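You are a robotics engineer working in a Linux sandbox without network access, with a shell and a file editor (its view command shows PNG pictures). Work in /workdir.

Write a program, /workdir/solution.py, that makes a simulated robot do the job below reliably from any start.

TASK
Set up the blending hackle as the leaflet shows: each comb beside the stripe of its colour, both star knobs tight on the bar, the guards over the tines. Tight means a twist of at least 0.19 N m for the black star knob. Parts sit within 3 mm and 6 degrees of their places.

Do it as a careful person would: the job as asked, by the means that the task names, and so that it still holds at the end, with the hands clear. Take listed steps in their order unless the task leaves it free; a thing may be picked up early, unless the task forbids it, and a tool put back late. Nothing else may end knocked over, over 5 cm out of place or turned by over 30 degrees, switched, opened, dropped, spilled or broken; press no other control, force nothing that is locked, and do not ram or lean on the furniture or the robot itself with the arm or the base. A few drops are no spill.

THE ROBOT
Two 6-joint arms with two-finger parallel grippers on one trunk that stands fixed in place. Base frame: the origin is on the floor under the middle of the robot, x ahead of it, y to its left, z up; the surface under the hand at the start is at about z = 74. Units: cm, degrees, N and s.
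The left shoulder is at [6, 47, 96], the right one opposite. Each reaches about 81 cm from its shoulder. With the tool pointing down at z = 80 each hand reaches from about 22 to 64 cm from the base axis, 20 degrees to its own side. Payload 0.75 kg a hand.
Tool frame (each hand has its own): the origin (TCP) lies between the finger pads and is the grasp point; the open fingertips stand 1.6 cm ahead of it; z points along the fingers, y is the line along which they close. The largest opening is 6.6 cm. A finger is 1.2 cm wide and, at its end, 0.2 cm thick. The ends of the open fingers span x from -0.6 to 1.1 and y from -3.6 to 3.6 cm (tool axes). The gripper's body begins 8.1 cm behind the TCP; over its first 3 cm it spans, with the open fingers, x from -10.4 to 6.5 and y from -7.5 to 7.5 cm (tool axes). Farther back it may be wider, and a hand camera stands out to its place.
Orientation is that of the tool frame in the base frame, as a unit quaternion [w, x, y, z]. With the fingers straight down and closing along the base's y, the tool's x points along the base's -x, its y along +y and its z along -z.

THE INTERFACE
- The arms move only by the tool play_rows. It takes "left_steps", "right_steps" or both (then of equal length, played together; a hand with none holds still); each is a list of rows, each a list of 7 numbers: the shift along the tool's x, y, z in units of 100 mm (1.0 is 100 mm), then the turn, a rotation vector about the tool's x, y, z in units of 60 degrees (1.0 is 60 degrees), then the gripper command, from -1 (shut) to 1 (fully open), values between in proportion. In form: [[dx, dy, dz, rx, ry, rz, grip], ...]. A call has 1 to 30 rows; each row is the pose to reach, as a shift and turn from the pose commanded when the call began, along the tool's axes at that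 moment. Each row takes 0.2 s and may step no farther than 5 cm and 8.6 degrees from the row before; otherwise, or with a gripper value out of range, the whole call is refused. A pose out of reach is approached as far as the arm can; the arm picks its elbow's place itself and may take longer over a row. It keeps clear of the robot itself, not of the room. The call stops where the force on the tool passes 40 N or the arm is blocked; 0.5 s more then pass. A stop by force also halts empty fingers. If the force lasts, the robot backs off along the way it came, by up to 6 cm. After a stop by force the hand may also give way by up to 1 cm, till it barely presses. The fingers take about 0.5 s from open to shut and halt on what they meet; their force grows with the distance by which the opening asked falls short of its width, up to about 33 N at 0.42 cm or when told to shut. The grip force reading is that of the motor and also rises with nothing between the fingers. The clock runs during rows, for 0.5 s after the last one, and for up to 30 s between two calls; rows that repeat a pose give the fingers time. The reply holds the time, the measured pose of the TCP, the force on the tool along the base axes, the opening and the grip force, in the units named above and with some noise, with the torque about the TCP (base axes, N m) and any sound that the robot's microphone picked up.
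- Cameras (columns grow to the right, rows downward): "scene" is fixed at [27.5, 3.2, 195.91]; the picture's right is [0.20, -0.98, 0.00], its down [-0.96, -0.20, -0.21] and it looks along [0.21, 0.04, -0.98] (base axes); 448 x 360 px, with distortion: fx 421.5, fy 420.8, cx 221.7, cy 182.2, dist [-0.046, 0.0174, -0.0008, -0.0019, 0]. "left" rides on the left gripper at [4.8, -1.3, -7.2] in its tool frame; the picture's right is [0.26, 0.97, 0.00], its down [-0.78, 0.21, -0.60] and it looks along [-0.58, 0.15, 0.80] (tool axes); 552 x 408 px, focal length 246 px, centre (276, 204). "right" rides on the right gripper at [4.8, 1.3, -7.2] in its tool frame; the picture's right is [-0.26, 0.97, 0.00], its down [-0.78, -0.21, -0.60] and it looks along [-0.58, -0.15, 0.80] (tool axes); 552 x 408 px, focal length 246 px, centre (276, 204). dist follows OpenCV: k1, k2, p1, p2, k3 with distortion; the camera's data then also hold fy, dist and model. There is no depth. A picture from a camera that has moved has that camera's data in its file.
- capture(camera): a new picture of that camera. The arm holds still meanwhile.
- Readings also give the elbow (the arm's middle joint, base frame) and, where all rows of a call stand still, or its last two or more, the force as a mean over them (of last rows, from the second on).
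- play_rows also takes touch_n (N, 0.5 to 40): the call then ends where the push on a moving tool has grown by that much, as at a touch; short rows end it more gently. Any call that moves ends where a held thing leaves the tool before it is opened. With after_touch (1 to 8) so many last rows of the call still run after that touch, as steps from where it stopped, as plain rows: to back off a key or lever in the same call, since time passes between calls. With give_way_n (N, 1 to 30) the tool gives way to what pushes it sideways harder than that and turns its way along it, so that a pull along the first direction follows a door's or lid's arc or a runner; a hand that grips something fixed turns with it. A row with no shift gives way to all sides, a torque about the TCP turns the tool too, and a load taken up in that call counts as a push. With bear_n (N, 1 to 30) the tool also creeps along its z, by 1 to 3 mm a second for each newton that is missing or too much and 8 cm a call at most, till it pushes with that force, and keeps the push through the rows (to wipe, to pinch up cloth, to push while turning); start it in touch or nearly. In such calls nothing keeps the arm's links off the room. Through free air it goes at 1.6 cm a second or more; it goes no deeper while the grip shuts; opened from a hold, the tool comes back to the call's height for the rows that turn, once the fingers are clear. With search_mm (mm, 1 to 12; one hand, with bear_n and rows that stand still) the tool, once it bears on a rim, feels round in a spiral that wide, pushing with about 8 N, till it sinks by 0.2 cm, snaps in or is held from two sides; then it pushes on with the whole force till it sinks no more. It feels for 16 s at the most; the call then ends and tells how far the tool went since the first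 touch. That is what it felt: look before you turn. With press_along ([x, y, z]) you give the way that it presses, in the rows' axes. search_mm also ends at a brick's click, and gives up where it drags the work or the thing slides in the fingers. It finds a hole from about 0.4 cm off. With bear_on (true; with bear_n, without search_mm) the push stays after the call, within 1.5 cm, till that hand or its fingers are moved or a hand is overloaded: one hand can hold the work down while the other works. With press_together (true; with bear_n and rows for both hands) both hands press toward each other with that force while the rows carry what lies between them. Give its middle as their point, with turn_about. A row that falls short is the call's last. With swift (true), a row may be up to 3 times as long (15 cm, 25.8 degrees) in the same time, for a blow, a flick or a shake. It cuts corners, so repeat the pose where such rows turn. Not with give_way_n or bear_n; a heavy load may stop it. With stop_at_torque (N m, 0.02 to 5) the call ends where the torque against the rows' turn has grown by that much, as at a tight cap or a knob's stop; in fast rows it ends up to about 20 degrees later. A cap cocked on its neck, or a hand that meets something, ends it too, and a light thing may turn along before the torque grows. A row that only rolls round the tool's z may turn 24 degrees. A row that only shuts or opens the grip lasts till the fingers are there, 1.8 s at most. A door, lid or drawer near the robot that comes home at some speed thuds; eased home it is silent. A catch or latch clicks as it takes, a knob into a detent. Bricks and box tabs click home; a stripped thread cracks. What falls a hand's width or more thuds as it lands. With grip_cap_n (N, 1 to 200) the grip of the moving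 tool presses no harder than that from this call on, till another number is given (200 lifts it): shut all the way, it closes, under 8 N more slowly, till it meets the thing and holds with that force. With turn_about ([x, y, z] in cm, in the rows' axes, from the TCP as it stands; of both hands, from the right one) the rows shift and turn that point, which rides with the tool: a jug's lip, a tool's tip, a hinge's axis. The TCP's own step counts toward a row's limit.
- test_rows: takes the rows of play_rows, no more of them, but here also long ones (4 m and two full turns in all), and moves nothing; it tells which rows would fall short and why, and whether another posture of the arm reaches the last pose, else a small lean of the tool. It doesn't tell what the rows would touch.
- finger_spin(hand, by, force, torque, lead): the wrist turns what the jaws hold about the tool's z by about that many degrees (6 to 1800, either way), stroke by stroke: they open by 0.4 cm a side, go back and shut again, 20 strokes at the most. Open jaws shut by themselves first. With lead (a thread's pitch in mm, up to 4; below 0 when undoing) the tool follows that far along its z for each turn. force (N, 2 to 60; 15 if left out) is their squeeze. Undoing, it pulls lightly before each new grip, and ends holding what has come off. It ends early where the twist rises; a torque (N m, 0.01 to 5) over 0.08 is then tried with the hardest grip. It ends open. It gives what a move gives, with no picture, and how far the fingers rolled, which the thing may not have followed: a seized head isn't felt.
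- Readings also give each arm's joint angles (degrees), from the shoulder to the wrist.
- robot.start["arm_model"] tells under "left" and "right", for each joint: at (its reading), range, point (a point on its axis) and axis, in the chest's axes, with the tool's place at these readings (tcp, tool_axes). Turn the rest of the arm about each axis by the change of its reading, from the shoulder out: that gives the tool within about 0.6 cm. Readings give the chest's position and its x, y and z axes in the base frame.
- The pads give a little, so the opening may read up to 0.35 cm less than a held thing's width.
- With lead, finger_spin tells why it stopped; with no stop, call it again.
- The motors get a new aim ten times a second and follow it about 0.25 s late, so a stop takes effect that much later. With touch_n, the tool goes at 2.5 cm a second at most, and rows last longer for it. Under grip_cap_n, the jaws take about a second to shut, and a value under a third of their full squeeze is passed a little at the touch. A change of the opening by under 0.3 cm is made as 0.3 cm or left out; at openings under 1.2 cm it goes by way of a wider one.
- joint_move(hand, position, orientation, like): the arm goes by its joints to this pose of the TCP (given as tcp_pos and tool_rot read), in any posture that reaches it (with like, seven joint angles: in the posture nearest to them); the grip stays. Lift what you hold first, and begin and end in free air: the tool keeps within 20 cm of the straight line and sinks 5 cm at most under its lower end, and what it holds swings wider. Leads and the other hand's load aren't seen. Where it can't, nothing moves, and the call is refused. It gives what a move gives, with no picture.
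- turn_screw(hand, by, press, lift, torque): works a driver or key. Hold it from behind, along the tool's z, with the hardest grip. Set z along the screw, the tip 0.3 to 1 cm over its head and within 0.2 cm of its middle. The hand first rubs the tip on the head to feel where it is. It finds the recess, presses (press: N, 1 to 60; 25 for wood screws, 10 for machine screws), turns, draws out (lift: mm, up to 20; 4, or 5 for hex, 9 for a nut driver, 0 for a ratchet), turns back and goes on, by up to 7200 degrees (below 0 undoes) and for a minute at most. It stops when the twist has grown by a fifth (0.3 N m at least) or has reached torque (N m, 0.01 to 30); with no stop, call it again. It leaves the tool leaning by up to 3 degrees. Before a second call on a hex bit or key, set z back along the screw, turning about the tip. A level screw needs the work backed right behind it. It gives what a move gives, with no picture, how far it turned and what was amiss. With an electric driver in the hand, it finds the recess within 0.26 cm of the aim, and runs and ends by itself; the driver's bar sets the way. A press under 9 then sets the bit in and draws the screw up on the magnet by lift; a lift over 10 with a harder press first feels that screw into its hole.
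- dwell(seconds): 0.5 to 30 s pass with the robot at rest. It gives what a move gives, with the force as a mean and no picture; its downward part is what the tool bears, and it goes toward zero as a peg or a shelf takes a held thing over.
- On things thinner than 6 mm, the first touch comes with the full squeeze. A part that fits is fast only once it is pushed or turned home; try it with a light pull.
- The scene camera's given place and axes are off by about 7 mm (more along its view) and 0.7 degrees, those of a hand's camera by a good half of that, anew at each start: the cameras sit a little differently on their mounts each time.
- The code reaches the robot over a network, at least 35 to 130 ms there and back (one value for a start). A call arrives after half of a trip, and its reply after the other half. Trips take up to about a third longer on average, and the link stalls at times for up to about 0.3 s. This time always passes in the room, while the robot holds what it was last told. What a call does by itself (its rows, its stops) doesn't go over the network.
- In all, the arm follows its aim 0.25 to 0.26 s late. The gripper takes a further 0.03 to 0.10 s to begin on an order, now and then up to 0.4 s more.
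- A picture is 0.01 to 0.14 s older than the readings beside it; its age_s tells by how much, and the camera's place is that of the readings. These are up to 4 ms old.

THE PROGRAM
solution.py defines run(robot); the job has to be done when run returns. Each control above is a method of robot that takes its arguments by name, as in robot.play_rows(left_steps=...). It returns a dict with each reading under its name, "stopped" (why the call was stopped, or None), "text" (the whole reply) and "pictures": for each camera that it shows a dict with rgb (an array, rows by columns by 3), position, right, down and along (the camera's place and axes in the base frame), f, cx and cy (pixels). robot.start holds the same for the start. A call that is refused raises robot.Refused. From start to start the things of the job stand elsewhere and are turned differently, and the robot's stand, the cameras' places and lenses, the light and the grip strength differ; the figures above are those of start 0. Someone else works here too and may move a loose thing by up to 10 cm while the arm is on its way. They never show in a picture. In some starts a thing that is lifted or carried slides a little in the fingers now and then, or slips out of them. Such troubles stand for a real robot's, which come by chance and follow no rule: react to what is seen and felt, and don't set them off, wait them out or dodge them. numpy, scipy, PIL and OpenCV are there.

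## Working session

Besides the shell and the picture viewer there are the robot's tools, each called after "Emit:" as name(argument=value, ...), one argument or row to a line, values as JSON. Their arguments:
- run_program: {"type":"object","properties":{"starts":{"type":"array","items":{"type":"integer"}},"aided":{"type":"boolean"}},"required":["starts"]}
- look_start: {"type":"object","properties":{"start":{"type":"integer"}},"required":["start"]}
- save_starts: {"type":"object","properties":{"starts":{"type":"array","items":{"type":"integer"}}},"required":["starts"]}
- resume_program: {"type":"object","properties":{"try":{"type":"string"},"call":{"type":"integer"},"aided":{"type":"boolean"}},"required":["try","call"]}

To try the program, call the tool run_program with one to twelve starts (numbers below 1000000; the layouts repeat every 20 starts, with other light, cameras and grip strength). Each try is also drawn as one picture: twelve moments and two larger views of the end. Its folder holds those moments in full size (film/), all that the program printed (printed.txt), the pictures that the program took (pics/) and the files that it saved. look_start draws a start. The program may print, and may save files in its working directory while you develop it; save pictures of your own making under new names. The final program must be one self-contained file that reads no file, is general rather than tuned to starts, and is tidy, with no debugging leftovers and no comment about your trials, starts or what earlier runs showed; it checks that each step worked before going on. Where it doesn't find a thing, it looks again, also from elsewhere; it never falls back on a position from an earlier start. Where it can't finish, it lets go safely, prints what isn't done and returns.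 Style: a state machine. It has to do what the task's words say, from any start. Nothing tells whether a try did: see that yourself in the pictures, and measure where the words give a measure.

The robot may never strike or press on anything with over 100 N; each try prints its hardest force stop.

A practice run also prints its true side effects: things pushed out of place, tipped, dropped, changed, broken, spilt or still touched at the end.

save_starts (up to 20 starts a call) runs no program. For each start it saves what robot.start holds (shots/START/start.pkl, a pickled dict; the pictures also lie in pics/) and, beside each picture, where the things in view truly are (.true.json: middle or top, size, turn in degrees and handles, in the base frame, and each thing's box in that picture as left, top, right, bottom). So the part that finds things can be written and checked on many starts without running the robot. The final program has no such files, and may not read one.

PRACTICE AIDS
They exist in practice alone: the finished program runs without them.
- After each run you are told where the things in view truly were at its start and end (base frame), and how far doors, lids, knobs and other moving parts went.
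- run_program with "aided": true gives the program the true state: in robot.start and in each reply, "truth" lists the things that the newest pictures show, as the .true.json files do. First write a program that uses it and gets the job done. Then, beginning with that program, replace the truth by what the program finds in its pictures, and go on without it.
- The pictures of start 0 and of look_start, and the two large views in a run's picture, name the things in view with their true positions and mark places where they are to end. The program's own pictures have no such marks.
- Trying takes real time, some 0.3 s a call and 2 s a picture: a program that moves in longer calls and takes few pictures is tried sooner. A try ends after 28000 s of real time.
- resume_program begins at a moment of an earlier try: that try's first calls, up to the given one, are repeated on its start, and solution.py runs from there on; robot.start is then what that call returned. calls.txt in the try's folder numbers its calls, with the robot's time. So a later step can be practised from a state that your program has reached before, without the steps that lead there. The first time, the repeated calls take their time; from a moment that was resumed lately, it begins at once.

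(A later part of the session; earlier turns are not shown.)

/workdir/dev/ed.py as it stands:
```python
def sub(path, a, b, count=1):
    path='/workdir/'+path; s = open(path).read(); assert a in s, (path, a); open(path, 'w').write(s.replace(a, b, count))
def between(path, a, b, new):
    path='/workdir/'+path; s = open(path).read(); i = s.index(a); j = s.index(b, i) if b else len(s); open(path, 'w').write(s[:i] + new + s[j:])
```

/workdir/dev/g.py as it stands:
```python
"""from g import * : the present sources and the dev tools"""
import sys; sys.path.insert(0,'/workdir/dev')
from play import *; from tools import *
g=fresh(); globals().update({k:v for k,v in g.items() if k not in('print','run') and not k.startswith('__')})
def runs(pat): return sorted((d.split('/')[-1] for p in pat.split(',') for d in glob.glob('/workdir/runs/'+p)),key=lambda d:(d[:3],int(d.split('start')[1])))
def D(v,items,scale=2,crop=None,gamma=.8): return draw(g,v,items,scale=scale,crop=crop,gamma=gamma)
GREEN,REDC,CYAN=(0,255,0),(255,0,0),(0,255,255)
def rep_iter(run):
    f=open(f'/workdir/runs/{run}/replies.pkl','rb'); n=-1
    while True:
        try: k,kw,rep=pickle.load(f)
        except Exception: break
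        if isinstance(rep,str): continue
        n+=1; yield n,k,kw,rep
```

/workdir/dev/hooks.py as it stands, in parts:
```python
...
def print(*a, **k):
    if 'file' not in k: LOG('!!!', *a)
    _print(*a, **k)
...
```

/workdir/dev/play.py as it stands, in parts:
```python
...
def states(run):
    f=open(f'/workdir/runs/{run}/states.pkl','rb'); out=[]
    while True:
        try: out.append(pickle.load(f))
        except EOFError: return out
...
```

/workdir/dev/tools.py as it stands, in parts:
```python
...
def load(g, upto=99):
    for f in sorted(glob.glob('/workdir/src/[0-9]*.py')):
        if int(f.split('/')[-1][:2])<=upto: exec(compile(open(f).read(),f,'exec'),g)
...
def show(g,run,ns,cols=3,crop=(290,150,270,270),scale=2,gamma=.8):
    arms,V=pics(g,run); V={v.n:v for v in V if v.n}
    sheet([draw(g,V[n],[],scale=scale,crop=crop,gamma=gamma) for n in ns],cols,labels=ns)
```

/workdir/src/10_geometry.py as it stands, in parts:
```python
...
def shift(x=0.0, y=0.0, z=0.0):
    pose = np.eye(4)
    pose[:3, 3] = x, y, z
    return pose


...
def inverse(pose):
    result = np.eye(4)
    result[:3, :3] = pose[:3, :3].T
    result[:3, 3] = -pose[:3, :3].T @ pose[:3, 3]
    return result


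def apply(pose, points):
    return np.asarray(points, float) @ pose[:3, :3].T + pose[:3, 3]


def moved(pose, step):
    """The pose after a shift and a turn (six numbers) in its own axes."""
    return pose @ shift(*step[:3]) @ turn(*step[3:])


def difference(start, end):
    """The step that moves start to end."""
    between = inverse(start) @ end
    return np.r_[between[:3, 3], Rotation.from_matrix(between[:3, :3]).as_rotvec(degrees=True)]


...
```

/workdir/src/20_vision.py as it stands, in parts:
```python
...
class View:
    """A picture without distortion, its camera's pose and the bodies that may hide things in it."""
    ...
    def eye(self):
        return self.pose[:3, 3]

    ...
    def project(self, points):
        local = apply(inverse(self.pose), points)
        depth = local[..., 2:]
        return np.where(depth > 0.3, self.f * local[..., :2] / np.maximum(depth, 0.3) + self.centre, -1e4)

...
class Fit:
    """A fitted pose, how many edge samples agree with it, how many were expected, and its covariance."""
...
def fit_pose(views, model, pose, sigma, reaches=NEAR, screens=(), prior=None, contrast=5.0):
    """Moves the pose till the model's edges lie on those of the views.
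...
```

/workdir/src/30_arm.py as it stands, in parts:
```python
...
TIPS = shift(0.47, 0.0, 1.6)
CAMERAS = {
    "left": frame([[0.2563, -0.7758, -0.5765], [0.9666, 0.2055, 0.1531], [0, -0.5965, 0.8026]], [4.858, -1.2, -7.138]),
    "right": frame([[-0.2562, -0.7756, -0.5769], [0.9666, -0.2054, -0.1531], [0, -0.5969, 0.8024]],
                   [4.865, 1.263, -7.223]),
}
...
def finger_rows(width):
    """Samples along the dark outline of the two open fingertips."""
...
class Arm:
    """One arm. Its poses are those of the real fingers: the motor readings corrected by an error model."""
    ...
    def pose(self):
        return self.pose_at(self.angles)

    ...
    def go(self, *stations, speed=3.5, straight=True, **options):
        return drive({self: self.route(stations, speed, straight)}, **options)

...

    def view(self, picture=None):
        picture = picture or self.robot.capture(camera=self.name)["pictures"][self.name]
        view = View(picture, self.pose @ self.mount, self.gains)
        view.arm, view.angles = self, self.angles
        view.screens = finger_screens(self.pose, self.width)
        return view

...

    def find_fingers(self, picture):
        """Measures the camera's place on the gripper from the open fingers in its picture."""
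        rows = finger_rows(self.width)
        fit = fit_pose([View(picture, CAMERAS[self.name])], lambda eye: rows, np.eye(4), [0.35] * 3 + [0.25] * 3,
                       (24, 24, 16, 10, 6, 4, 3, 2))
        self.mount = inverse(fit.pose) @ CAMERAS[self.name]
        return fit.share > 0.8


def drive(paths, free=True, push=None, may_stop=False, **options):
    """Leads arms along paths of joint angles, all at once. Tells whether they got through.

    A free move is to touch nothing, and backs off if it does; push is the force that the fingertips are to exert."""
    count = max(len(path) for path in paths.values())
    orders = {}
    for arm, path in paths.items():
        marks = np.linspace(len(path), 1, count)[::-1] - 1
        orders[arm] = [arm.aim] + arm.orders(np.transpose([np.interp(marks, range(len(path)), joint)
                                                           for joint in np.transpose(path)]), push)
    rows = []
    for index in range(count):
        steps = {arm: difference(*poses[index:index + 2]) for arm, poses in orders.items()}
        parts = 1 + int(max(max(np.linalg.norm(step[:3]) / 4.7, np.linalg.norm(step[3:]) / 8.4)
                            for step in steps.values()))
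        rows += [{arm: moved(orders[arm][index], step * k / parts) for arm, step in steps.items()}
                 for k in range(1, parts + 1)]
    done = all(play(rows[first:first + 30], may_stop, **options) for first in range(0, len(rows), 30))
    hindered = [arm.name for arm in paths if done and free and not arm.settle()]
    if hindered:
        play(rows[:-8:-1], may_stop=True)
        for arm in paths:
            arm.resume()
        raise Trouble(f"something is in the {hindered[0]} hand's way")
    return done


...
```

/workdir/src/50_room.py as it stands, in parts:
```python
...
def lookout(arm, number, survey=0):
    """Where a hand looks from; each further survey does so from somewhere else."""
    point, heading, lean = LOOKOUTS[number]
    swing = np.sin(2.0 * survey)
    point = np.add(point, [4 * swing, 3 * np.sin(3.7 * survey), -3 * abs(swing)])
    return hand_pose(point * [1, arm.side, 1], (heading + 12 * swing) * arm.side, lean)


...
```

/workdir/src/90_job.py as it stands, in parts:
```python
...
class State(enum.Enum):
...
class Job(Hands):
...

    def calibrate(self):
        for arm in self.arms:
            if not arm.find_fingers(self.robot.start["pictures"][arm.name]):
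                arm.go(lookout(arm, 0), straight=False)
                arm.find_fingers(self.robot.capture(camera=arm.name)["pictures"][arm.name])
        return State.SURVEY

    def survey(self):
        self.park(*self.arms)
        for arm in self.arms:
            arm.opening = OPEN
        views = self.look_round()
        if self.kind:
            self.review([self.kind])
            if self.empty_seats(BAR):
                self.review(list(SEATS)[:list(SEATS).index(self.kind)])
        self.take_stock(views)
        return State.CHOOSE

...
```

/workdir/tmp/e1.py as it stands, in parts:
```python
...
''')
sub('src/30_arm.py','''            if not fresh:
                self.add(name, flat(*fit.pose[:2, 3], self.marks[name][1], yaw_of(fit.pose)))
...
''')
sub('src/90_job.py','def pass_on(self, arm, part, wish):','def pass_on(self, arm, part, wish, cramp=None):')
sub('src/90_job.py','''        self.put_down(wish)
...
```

```bash
cd /workdir && head -12 runs/045_start724/log.txt | sed 's/  */ /g' | cut -c1-150; grep -L "=== SURVEY #0 " runs/0[34]*/log.txt; cat > tmp/m1.py <<'E'
import sys; sys.path.insert(0,'/workdir/dev')
from g import *
import os
for r in runs('04[0-35]*'):
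    p=f'/workdir/runs/{r}/states.pkl'
    if not os.path.exists(p): continue
    f=open(p,'rb'); pickle.load(f); s=pickle.load(f)
    d=[difference(CAMERAS[a['name']],a['mount']) for a in s[2]['arms']]
    print(r,*d)
E
python tmp/m1.py | tail -26; cat src/20_vision.py | sed -n '/^def edge_rows/,/^def circle_rows/p;/^class Fit/,$p'
```

```text
=== CALIBRATE #0 t0 real 0
 #1 t2 l rows 9 tip [ 29.06 34.91 105.93] miss [ 0.06 -0.09 -0.07] lean 10 w 6.59 F [5.1, -3.4, 3.3] 
=== SURVEY #2 t2 real 2
 #3 t5 r rows 10 tip [ 28.96 -34.75 106.07] miss [-0.04 0.25 0.07] lean 10 w 6.59 F [5.4, 3.9, 3.9] 
 #4 t6 l rows 2 tip [ 28.99 35. 105.98] miss [-0.01 0. -0.02] lean 10 w 6.59 F [6.1, -2.6, 3.5] 
 #4 t6 r rows 2 tip [ 29. -34.97 105.92] miss [-0. 0.03 -0.08] lean 10 w 6.59 F [6.0, 4.0, 4.7] 
 see_tray #5l share 0.86 n 248 [47.39 31.66 74.57] yaw -2 tilt 2 surprise -1
 see_tray #6r share 0.85 n 258 [ 49.62 -33.76 76.08] yaw -8 tilt 2 surprise -1
 #7 t10 l rows 15 tip [ 41.88 52. 103.99] miss [-0.12 -0. -0.01] lean 0 w 6.59 F [-3.3, -0.9, -0.4] 
 #7 t10 r rows 15 tip [ 42.03 -52.09 103.83] miss [ 0.03 -0.09 -0.17] lean 0 w 6.59 F [-8.4, 1.5, -4.9] 
 see_tray #8l share 0.76 n 233 [47.67 31.83 75.01] yaw -3 tilt 1 surprise -1
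 see_block #8l share 0.98 n 282 [51.88 5.22 77.6 ] yaw -15 tilt 0 surprise 0 resid [ 0.14 -0.39 -0.33 -0.55 -1.17 0.9 ]
runs/030_start216/log.txt
runs/031_start216/log.txt
runs/032_start216/log.txt
runs/034_start312/log.txt
runs/035_start312/log.txt
runs/036_start312/log.txt
runs/037_start312/log.txt
runs/038_start312/log.txt
runs/039_start312/log.txt
runs/041_start518/log.txt
runs/044_start717/log.txt
runs/045_start724/log.txt
042_start618 [-0.27 -0.01 -0.08  0.21  0.04 -0.2 ] [ 0.33  0.05  0.11  0.09 -0.28  0.42]
042_start619 [-0.1   0.08  0.59  0.02  0.17 -0.05] [-0.36 -0.08 -0.4   0.13 -0.12  0.16]
043_start613 [-0.31 -0.2  -0.36 -0.02  0.08 -0.21] [ 0.13 -0.56 -0.31  0.07  0.    0.48]
043_start700 [ 0.08  0.05 -0.62  0.04  0.1  -0.15] [ 0.28  0.04  0.36  0.11 -0.01  0.39]
043_start701 [-0.01  0.49 -0.47  0.03  0.03 -0.02] [ 0.09  0.07 -0.17  0.    0.06 -0.15]
043_start702 [-0.08 -0.   -0.47  0.04  0.04 -0.27] [-0.31  0.11 -0.48  0.21 -0.17  0.24]
043_start703 [-0.36 -0.11 -0.49 -0.03  0.   -0.27] [ 0.14  0.16 -0.09  0.04  0.06 -0.06]
043_start704 [-0.05  0.26 -0.18  0.01  0.17  0.07] [-0.1   0.19 -0.3  -0.06 -0.17  0.37]
043_start705 [-0.   -0.21  0.76  0.03  0.12  0.04] [ 0.16 -0.48  0.28  0.15 -0.01 -0.01]
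043_start706 [ 0.13 -0.02  0.41  0.17  0.02  0.1 ] [ 0.04  0.27 -0.09  0.11 -0.12  0.13]
043_start707 [-0.06 -0.4  -1.07  0.    0.06  0.07] [ 0.04 -0.29  0.26  0.17 -0.1  -0.08]
043_start710 [ 0.19 -0.29 -0.23  0.11 -0.04 -0.14] [-0.12 -0.07 -0.41  0.26 -0.08  0.21]
043_start714 [-0.23  0.12 -0.86  0.12  0.03 -0.31] [-0.13 -0.01  0.18 -0.04 -0.04 -0.04]
043_start717 [-0.3   0.45 -0.19  0.11 -0.02 -0.05] [-0.23  0.05  0.02  0.01 -0.02 -0.09]
045_start708 [ 0.06  0.12  0.13 -0.09  0.16  0.13] [ 0.32  0.15 -0.15 -0.1   0.16 -0.36]
045_start709 [-0.03 -0.23  0.46  0.06 -0.02 -0.13] [ 0.13  0.46  0.32 -0.09  0.07 -0.22]
045_start711 [ 0.11  0.45  0.25 -0.32  0.12  0.13] [-0.21 -0.08  0.76  0.04  0.04 -0.34]
045_start712 [-0.36 -0.16 -0.53  0.06 -0.02  0.04] [-0.19 -0.08 -0.76  0.08 -0.08 -0.  ]
045_start713 [ 0.16 -0.02 -0.29  0.16  0.15 -0.42] [ 0.48 -0.06 -0.09  0.16 -0.    0.15]
045_start715 [ 0.2  -0.09  0.48 -0.19  0.02  0.13] [ 0.05 -0.03  0.1  -0.13  0.06  0.07]
045_start716 [-0.15  0.16  0.39  0.07 -0.06 -0.23] [-0.05 -0.   -0.96  0.05 -0.    0.27]
045_start718 [ 0.13  0.26  0.55 -0.13  0.12  0.09] [ 0.41 -0.07 -0.65  0.13 -0.07  0.14]
045_start719 [ 0.28  0.23 -0.25  0.03  0.15  0.09] [-0.14 -0.21 -0.12  0.08 -0.02 -0.06]
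045_start724 [-0.02 -0.71  0.46 -0.02 -0.01 -0.06] [ 0.21 -0.01 -0.41  0.08  0.07 -0.  ]
045_start730 [-0.07  0.07 -0.7   0.15  0.06 -0.18] [ 0.03  0.25 -0.33 -0.11 -0.08  0.29]
045_start737 [ 0.1   0.47  0.28 -0.29 -0.08 -0.15] [-0.06 -0.12 -0.2  -0.06 -0.08  0.37]
def edge_rows(a, b, outward, colour, eye, signed=True, spacing=0.013):
    """Samples along an edge, evenly spaced as the eye sees it: point, tangent, outward way, colour weights, sign flag.

    The weighted colour falls in the outward way, or, without a sign, just changes."""
    tangent = unit(np.subtract(b, a, dtype=float))
    margin = min(0.12, np.linalg.norm(np.subtract(b, a)) / 4)
    a, b = a + margin * tangent, b - margin * tangent
    near, far = np.linalg.norm(a - eye), np.linalg.norm(b - eye)
    count = int(np.clip(np.linalg.norm((a - eye) / near - (b - eye) / far) / spacing, 1, 60) + 0.5)
    even = (np.arange(count) + 0.5) / count
    along = even * near / (even * near + (1 - even) * far)
    return np.c_[a + along[:, None] * (b - a), np.tile(np.r_[tangent, outward, colour, signed], (count, 1))]


def rectangle_rows(x, y, z, length, width, colour, eye, sign=1.0):
    corners = np.array([[1, 1, 0], [-1, 1, 0], [-1, -1, 0], [1, -1, 0]]) * [length / 2, width / 2, 0]
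    return np.vstack([edge_rows(a + [x, y, z], b + [x, y, z], sign * unit(a + b), colour, eye)
                      for a, b in zip(corners, np.roll(corners, -1, 0))])


def circle_rows(x, radius, colour, eye, signed=True):
class Fit:
    """A fitted pose, how many edge samples agree with it, how many were expected, and its covariance."""

    def __init__(self, pose, count, expected, covariance):
        self.pose, self.count, self.expected, self.covariance = pose, count, expected, covariance
        self.share = count / max(expected, 1)
        self.kind = None

    def worth(self):
        return self.count * self.share ** 2


def fit_pose(views, model, pose, sigma, reaches=NEAR, screens=(), prior=None, contrast=5.0):
    """Moves the pose till the model's edges lie on those of the views.

    model(eye) gives the edge samples; sigma tells how far the pose may stray from the prior, in its own axes."""
    prior = pose if prior is None else prior
    stiffness = 1 / np.asarray(sigma, float) ** 2
    for reach in reaches:
        slopes, offsets, expected = [np.zeros((0, 6))], [np.zeros(0)], 0
        for view in views:
            rows = model(apply(inverse(pose), view.eye))
            rows = rows[view.shows(apply(pose, rows[:, :3]), screens)]
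            if len(rows) == 0:
                continue
            pixels, normal, offset, found = match_edges(view, pose, rows, reach, contrast)
            change = [view.project(apply(moved(pose, 1e-3 * step), rows[:, :3])) - pixels for step in np.eye(6)]
            slopes.append(np.einsum("knd,nd->nk", 1e3 * np.array(change), normal)[found])
            offsets.append(offset[found])
            expected += len(rows)
        slopes, offsets = np.vstack(slopes), np.concatenate(offsets)
        step, strayed = np.zeros(6), difference(prior, pose)
        for scale in np.geomspace(reach, max(reach / 5, 0.35), 5):
            weight = 2 / (1 + ((offsets - slopes @ step) / scale) ** 2) ** 2 / max(scale, 1.0) ** 2
            information = slopes.T @ (slopes * weight[:, None]) + np.diag(stiffness)
            step = np.linalg.solve(information, slopes.T @ (weight * offsets) - stiffness * strayed)
        pose = moved(pose, step)
    count = int((np.abs(offsets - slopes @ step) < 0.8).sum())
    return Fit(pose, count, expected, np.linalg.inv(information))


def best_fit(views, model, guesses, sigma, reaches, screens=(), enough=0.85):
    """The best of the fits from several first guesses."""
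    fits = []
    for guess in guesses:
        fits.append(fit_pose(views, model, guess, sigma, reaches, screens))
        if fits[-1].share > enough and fits[-1].count > 15:
            break
    return max(fits, key=Fit.worth)
```

```bash
cd /workdir && ls shots; sed -n '/^def match_edges/,/^class Fit/p' src/20_vision.py; sed -n '/^def draw/,/^def /p' dev/tools.py; cat > tmp/m2.py <<'E'
import sys; sys.path.insert(0,'/workdir/dev')
from g import *
st=pickle.load(open('/workdir/shots/724/start.pkl','rb'))
name='left'; pic=st['pictures'][name]; rows=finger_rows(st[name+'_grip_width'])
v=View(pic,CAMERAS[name])
fit=fit_pose([v],lambda eye:rows,np.eye(4),[.35]*3+[.25]*3,(24,24,16,10,6,4,3,2))
print(fit.share,fit.count,difference(np.eye(4),fit.pose),difference(CAMERAS[name],inverse(fit.pose)@CAMERAS[name]))
im=cv2.resize(np.ascontiguousarray(pic['rgb']),None,fx=2,fy=2); im=(255*(im/255.)**.6).astype(np.uint8)
for P,c in ((np.eye(4),(255,0,0)),(fit.pose,(0,255,0))):
    for p in v.project(apply(P,rows[:,:3])): cv2.circle(im,(int(2*p[0]+1),int(2*p[1]+1)),1,c,-1)
cv2.imwrite('/workdir/tmp/a.png',im[...,::-1])
E
python tmp/m2.py
```

```text
0
1
10
11
12
13
14
15
16
17
18
19
2
3
4
5
6
7
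724
8
9
def match_edges(view, pose, rows, reach, contrast):
    """For each sample: its pixel, its normal in the picture, how far along that the edge lies, and if one does."""
    points = apply(pose, rows[:, :3])
    pixels = view.project(points)
    tangent = unit(view.project(points + 0.01 * rows[:, 3:6] @ pose[:3, :3].T) - pixels)
    normal = tangent[:, ::-1] * [-1, 1]
    outward = view.project(points + 0.01 * rows[:, 6:9] @ pose[:3, :3].T) - pixels
    normal *= np.where((outward * normal).sum(1) < 0, -1, 1)[:, None]
    steps = np.arange(-reach - 1.0, reach + 1.01, 0.5)
    line = pixels[:, None] + steps[:, None] * normal[:, None]
    colours = sum(view.sample(view.rgb, line + side * tangent[:, None]) for side in (-1, 0, 1)) / 3
    fall = colours[:, :-2] - colours[:, 2:]
    slope = np.where(rows[:, 12:] > 0, (fall * rows[:, None, 9:12]).sum(2), 0.6 * np.linalg.norm(fall, axis=2))
    middle, steps = slope[:, 1:-1], steps[2:-2]
    peaks = (middle >= slope[:, :-2]) & (middle > slope[:, 2:]) & (middle > contrast)
    score = peaks * np.sqrt(np.abs(middle)) * np.exp(-0.5 * (steps / (0.7 * reach + 0.5)) ** 2)
    best, each = score.argmax(1), np.arange(len(rows))
    before, peak, after = (slope[each, best + k] for k in range(3))
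    offset = steps[best] + 0.25 * (before - after) / np.minimum(before - 2 * peak + after, -1e-6)
    return pixels, normal, offset, peaks[each, best]


class Fit:
def draw(g, view, items, scale=2, crop=None, rot=True, gamma=1.0):
    """items: (pose, rows or model, colour)"""
    cv2=g['cv2']
    im=cv2.resize((255*(np.clip(view.rgb,0,255)/255)**gamma).astype('u1'),None,fx=scale,fy=scale,interpolation=cv2.INTER_CUBIC)
    allp=[]
    for it in items:
        pose,model,col=it[:3]; screens=it[3] if len(it)>3 else ()
        rows=model(g['apply'](g['inverse'](pose),view.eye)) if callable(model) else np.array(model,float)
        P=g['apply'](pose,rows[:,:3])
        if callable(model): P=P[view.shows(P,screens)]
        px=view.project(P); allp.append(px)
        for u in (px+.5)*scale-.5:
            if abs(u).max()<5000: cv2.circle(im,(int(u[0]*16),int(u[1]*16)),int(16*(1 if scale<4 else 1.5)),col,-1,cv2.LINE_AA,4)
    if crop is not None:
        if np.isscalar(crop):
            c=np.vstack(allp).mean(0) if len(np.vstack(allp)) else view.centre; crop=(c[0],c[1],crop,crop)
        w,h=int(crop[2]*scale),int(crop[3]*scale)
        im=cv2.getRectSubPix(im,(w,h),(float(round(crop[0]*scale)),float(round(crop[1]*scale))))
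    return im[::-1,::-1].copy() if rot else im
def sheet(ims,cols,out='/workdir/tmp/a.png',labels=None):
0.5210084033613446 62 [-0.25  0.12 -0.95  0.08  0.05 -0.18] [-0.05 -0.8   0.61 -0.07 -0.05  0.18]
```

View /workdir/tmp/a.png

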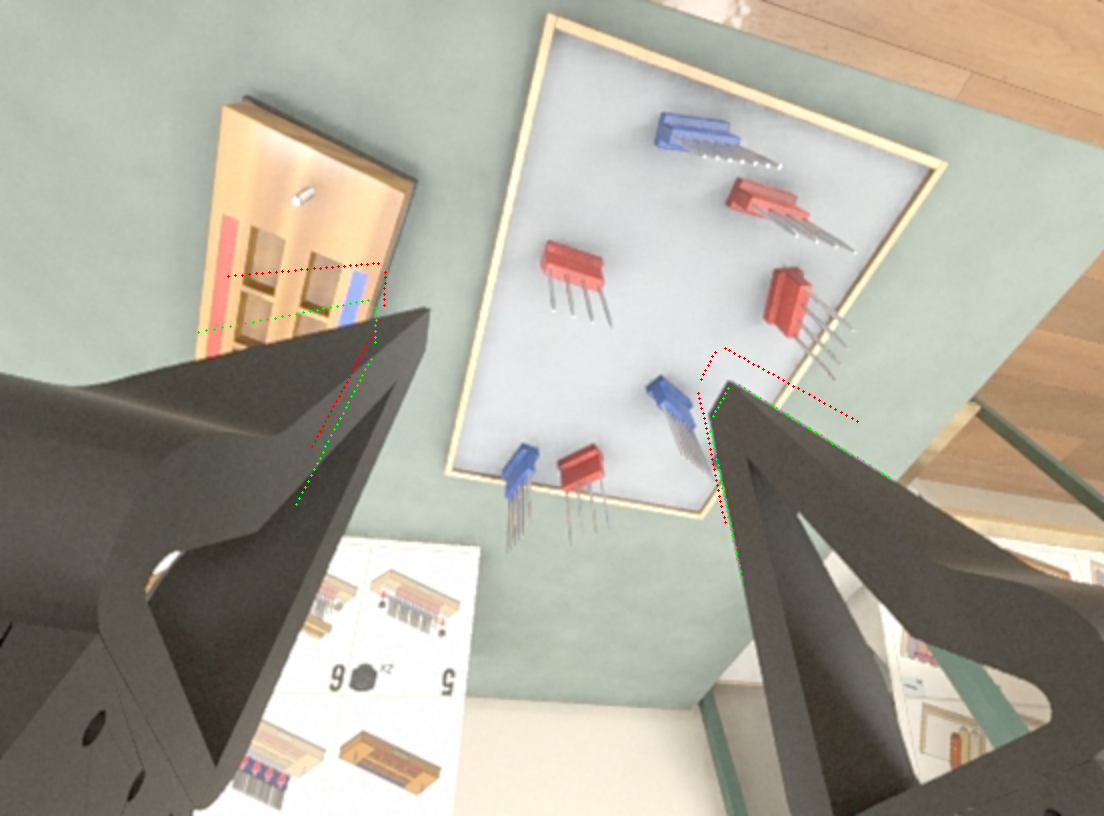

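```bash
cd /workdir && python - <<'E'
import sys; sys.path.insert(0,'dev')
from ed import *
between('src/30_arm.py','    def find_fingers(self, picture):','\n\ndef drive(','''    def find_fingers(self, picture=None):
        """Measures the camera's place on the gripper from the open fingers in its picture. Tells whether both show."""
        view, rows = View(picture or self.picture(), CAMERAS[self.name]), finger_rows(self.width)
        guesses = [shift(*view.pose[:3, :3] @ offset)
                   for offset in itertools.product((0, 0.6, -0.6), (0, 0.6, -0.6), (0, 1.2, -1.2))]
        fit = max((fit_pose([view], lambda eye: rows, guess, [0.35] * 3 + [0.25] * 3, (16, 16, 10, 6, 4, 3, 2),
                            prior=np.eye(4)) for guess in guesses), key=Fit.worth)
        self.mount = inverse(fit.pose) @ CAMERAS[self.name]
        return fit.share > 0.8
''')
sub('src/30_arm.py','''    def view(self, picture=None):
        picture = picture or self.robot.capture(camera=self.name)["pictures"][self.name]
        view = View(picture, self.pose @ self.mount, self.gains)
''','''    def picture(self):
        return self.robot.capture(camera=self.name)["pictures"][self.name]

    def view(self, picture=None):
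        view = View(picture or self.picture(), self.pose @ self.mount, self.gains)
''')
between('src/90_job.py','    def calibrate(self):','    def survey(self):','''    def calibrate(self):
        """Has each hand's camera find its fingers, if need be against other backgrounds."""
        for arm in self.arms:
            found = arm.find_fingers(self.robot.start["pictures"][arm.name])
            for survey, number in itertools.product(range(2), range(3)):
                if not found:
                    arm.go(lookout(arm, number, survey), straight=False)
                    found = arm.find_fingers()
            if not found:
                print(f"calibrate: the {arm.name} camera does not show its fingers")
                return State.FINISH
        return State.SURVEY

''')
E
grep -n "\.view(\w" src/*.py; cat > tmp/m3.py <<'E'
import sys; sys.path.insert(0,'/workdir/dev')
from g import *
import time
rng=np.random.default_rng(0); N={k:v.copy() for k,v in CAMERAS.items()}; bad=0; n=0; shares=[]; errs=[]
orig=g['fit_pose']; last=[]
def fp(*a,**k):
    f=orig(*a,**k); last.append(f); return f
g['fit_pose']=fp
for s in [724,*range(20)]:
    class Rb: start=pickle.load(open(f'/workdir/shots/{s}/start.pkl','rb'))
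    for name in N:
        CAMERAS[name]=N[name]; a=Arm(Rb,name); t=time.time(); last.clear(); ok=a.find_fingers(Rb.start['pictures'][name]); true=a.mount; shares.append(max(f.share for f in last))
        if s==724 or not ok: print(s,name,ok,difference(N[name],true),'%.2fs'%(time.time()-t),shares[-1])
        for k in range(4):
            d=rng.normal(size=6)*[.5,.5,.9,.3,.3,.3]; CAMERAS[name]=moved(true,d); ok=a.find_fingers(Rb.start['pictures'][name]); n+=1
            e=np.linalg.norm(apply(inverse(a.mount),TIPS[:3,3])-apply(inverse(true),TIPS[:3,3])); errs.append(e)
            if not ok or e>0.1: bad+=1; print('  ',s,name,ok,d[:3],'err %.2f'%e)
print(n,bad,np.sort(shares)[:8],np.percentile(errs,[50,90,99]))
E
timeout 560 python tmp/m3.py
```

```text
724 left True [-0.56 -0.57 -1.01  0.1   0.07 -0.4 ] 0.22s 0.9831932773109243
724 right True [ 0.21 -0.01 -0.41  0.08  0.07 -0.01] 0.20s 0.9711538461538461
   16 right True [0.35 0.43 2.  ] err 0.90
   18 right False [-1.46 -0.27 -0.24] err 1.04
168 2 [0.89 0.93 0.93 0.94 0.96 0.96 0.96 0.97] [0.01 0.01 0.31]
```

```bash
cd /workdir && n=$(grep -n "=== BAR #291" runs/045_start713/log.txt | cut -d: -f1); sed -n "$((n+8)),$((n+26))p" runs/045_start713/log.txt | sed 's/  */ /g' | cut -c1-170; echo; n=$(grep -n "=== STAGE #16" runs/045_start712/log.txt | cut -d: -f1); sed -n "$((n)),$((n+22))p" runs/045_start712/log.txt | sed 's/  */ /g' | cut -c1-170; for s in 708 718 730; do grep -B3 -A2 "STOP play_rows {}" runs/045_start$s/log.txt | sed 's/  */ /g' | cut -c1-170; done
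```

```text
 see_held #299r share 0.82 n 41 bar moved [ 0.03 0.01 0.13 -0.01 0.52 -0.26]
 #301 t511 r rows 34 tip [50.82 -5.63 74.91] miss [-0.13 -0.36 -0.48] lean 36 w 2.26 F [-13.3, -9.4, 2.5] 
 see_held #302r share 0.87 n 55 bar moved [0. 0. 0. 0. 0. 0.]
 #303 t513 r rows 4 tip [51.34 -5.2 74.29] miss [0.35 0.03 0.59] lean 37 w 2.26 F [4.3, 0.2, 5.5] push [ 5.75 6.21 -9.43] twist 0.11
 #304 grip r 3.7 -> 3.65 0.1
 #305 t516 r rows 5 tip [51.65 -4.74 78.46] miss [-0.06 0.42 0.61] lean 38 w 3.65 F [16.3, 10.9, -5.8] 
=== CHOOSE #305 t516 real 605
 askew 
=== BAR #305 t516 real 605
 #306 t520 r rows 13 tip [ 54.62 -17.29 78.47] miss [-0.04 -0.23 -0.19] lean 22 w 3.97 F [-6.2, -2.4, 2.0] 
 #306 t520 l rows 18 tip [47.72 6.48 78.9 ] miss [-0.23 -0.09 0.02] lean 21 w 3.97 F [2.6, -2.3, 3.8] 
 sight #307r share 0.60 n 133 bar [56.63 -7.52 75.99] yaw 105 tilt 5 off [-3.67 -4.52 0.41 3.97 -0.97 -0.52]
 sight #308l share 0.72 n 100 bar [56.89 -7.23 75.46] yaw 104 tilt 1 off [-3.47 -4.85 -0.12 0.2 1.05 -2.2 ]
!!! bar: the fingers can't get at the bar
=== CHOOSE #308 t520 real 613
 askew 
=== BAR #308 t520 real 613
!!! bar: the fingers can't get at the bar
=== RECOVER #308 t520 real 613

=== STAGE #16 t23 real 75
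 #17 t42 l rows 15 tip [ 29.05 34.95 105.99] miss [ 0.05 -0.05 -0.01] lean 10 w 6.59 F [5.3, -3.4, 2.7] 
 #18 t45 r rows 13 tip [ 29.24 -43.63 79.53] miss [ 0.29 -0. 0.15] lean 12 w 4.0 F [1.4, -0.9, 4.0] 
 sight #19r share 0.93 n 68 knob [ 28.81 -43.02 76.52] yaw 11 tilt 1 off [-0.04 -0.31 0.06 0.63 -0.13 1.1 ]
 #20 grip r 3.9 -> 4.0 0.1
 #21 t53 r rows 6 tip [ 28.89 -43.02 75.38] miss [ 0.08 -0.01 0.35] lean 13 w 3.89 F [-4.3, -4.9, 33.4] 
 #22 t54 r rows 1 tip [ 28.86 -43.03 75.39] miss [-0.02 -0.01 0.01] lean 13 w 3.85 F [-2.6, -3.2, 25.7] push [0.89 0.24 1.56] twist 0.14
#23 STOP play_rows {} clock: 54.4
 #24 grip r 0.0 -> 2.52 32.9
 #25 t57 r rows 5 tip [ 28.55 -42.96 78.24] miss [-0.22 0.03 -0.14] lean 13 w 2.52 F [-0.1, 0.8, -7.0] 
 see_held #26r share 0.89 n 73 knob moved [-0.01 0.02 -0.02 0.4 -0.32 0.63]
 #28 t66 r rows 33 tip [28.38 1.91 76.13] miss [-0.12 -0.09 -0.06] lean 12 w 2.52 F [-0.6, -0.6, 2.9] 
 see_held #29r share 0.95 n 78 knob moved [-0.01 0.04 -0.06 0.48 -0.52 0.04]
 #30 t68 r rows 4 tip [28.43 2.08 75.09] miss [-0.07 0.1 0.52] lean 12 w 2.52 F [-2.1, -3.0, 7.9] push [ 2.02 3.88 -5.55] twist 0.04
 #31 grip r 3.9 -> 3.92 0.1
 #32 t71 r rows 5 tip [28.38 1.74 77.73] miss [ 0.02 -0.2 -0.34] lean 12 w 3.92 F [0.8, 0.5, -6.1] 
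=== CHOOSE #32 t71 real 166
 askew 
=== STAGE #32 t71 real 166
 #33 t76 r rows 19 tip [ 28.95 -34.94 105.95] miss [-0.05 0.06 -0.05] lean 10 w 3.92 F [5.5, 4.2, 3.5] 
 #34 t80 l rows 18 tip [28.57 2.99 79.01] miss [ 0.14 -0.02 -0.08] lean 11 w 4.0 F [0.7, -0.4, 4.1] 
 sight #35l share 0.96 n 72 knob [28.49 2.47 76.02] yaw -0 tilt 1 off [ 0.06 0.37 -0.15 -1.57 0.28 -0.13]
 #36 grip l 3.9 -> 4.0 0.1
 #76 grip r 2.2 -> 2.23 0.0
 #77 t160 r rows 8 tip [61.26 -4.14 78.31] miss [ 0.01 -0.16 -0.03] lean 34 w 2.23 F [-13.5, -9.8, 2.8] 
 #78 grip r 0.0 -> 0.97 29.8
#79 STOP play_rows {} clock: 162.4
 #79 t162 r rows 3 tip [61.24 -4.23 78.32] miss [-0.01 0.45 -0.02] lean 34 w 0.94 F [-11.1, -8.5, -1.8] push [ 0. 0. -0.] twist 0.17
 #80 t164 r rows 3 tip [61.28 -4.75 78.36] miss [0.02 0.53 0.01] lean 35 w 0.97 F [26.6, 20.1, -12.0] push [-13.11 -10.36 13.62] twist 0.26
 #100 grip r 2.2 -> 2.14 0.1
 #101 t213 r rows 8 tip [58.22 -0.3 78.41] miss [-0.09 -0.05 0.05] lean 32 w 2.14 F [-13.6, -13.5, 4.2] 
 #102 grip r 0.0 -> 0.95 33.0
#103 STOP play_rows {} clock: 215.6
 #103 t216 r rows 3 tip [58.21 -0.48 78.39] miss [-0.1 0.47 0.04] lean 32 w 0.94 F [-13.2, -11.4, -0.3] push [ 0. 0. -0.] twist 0.04
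 #104 t217 r rows 3 tip [58.08 -0.76 78.46] miss [-0.23 0.82 0.1 ] lean 33 w 0.95 F [24.7, 23.5, -10.9] push [-15.09 -14.88 15.78] twist 0.29
 #86 grip r 2.2 -> 2.18 0.1
 #87 t193 r rows 8 tip [62.1 -6.51 78.37] miss [-0.16 0.02 -0.02] lean 30 w 2.18 F [-15.9, -11.3, 4.5] 
 #88 grip r 0.0 -> 1.01 25.2
#89 STOP play_rows {} clock: 195.4
 #89 t195 r rows 3 tip [62.08 -6.78 78.34] miss [ 0. 0.43 -0.05] lean 30 w 1.01 F [-8.8, -6.7, -1.5] push [ 0. 0. -0.] twist 0.02
 #90 t197 r rows 3 tip [61.98 -7.66 78.33] miss [ 0.09 0.25 -0.06] lean 31 w 1.01 F [30.3, 19.9, -12.1] push [-8.33 -6.06 11.28] twist 0.10
```

```bash
cd /workdir && ls && wc -l src/*.py && cat build.sh
```

```text
__pycache__
build.sh
dev
pics
runs
shots
solution.py
src
src_v1
src_v10
src_v11
src_v2
src_v3
src_v4
src_v5
src_v6
src_v6b
src_v7
src_v8
src_v9
start0
tmp
   131 src/10_geometry.py
   295 src/20_vision.py
   419 src/30_arm.py
   450 src/40_parts.py
   199 src/50_room.py
    92 src/60_tow.py
   441 src/70_hands.py
   501 src/90_job.py
  2528 total
#!/bin/bash
# build.sh final | dev [python lines put before the hooks]
cd /workdir
case "$1" in
 final) cat src/[0-9]*.py > solution.py;;
 dev) { cat src/[0-9]*.py; echo; echo "$2"; cat dev/hooks.py; } > solution.py;;
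esac
python -m py_compile solution.py
```

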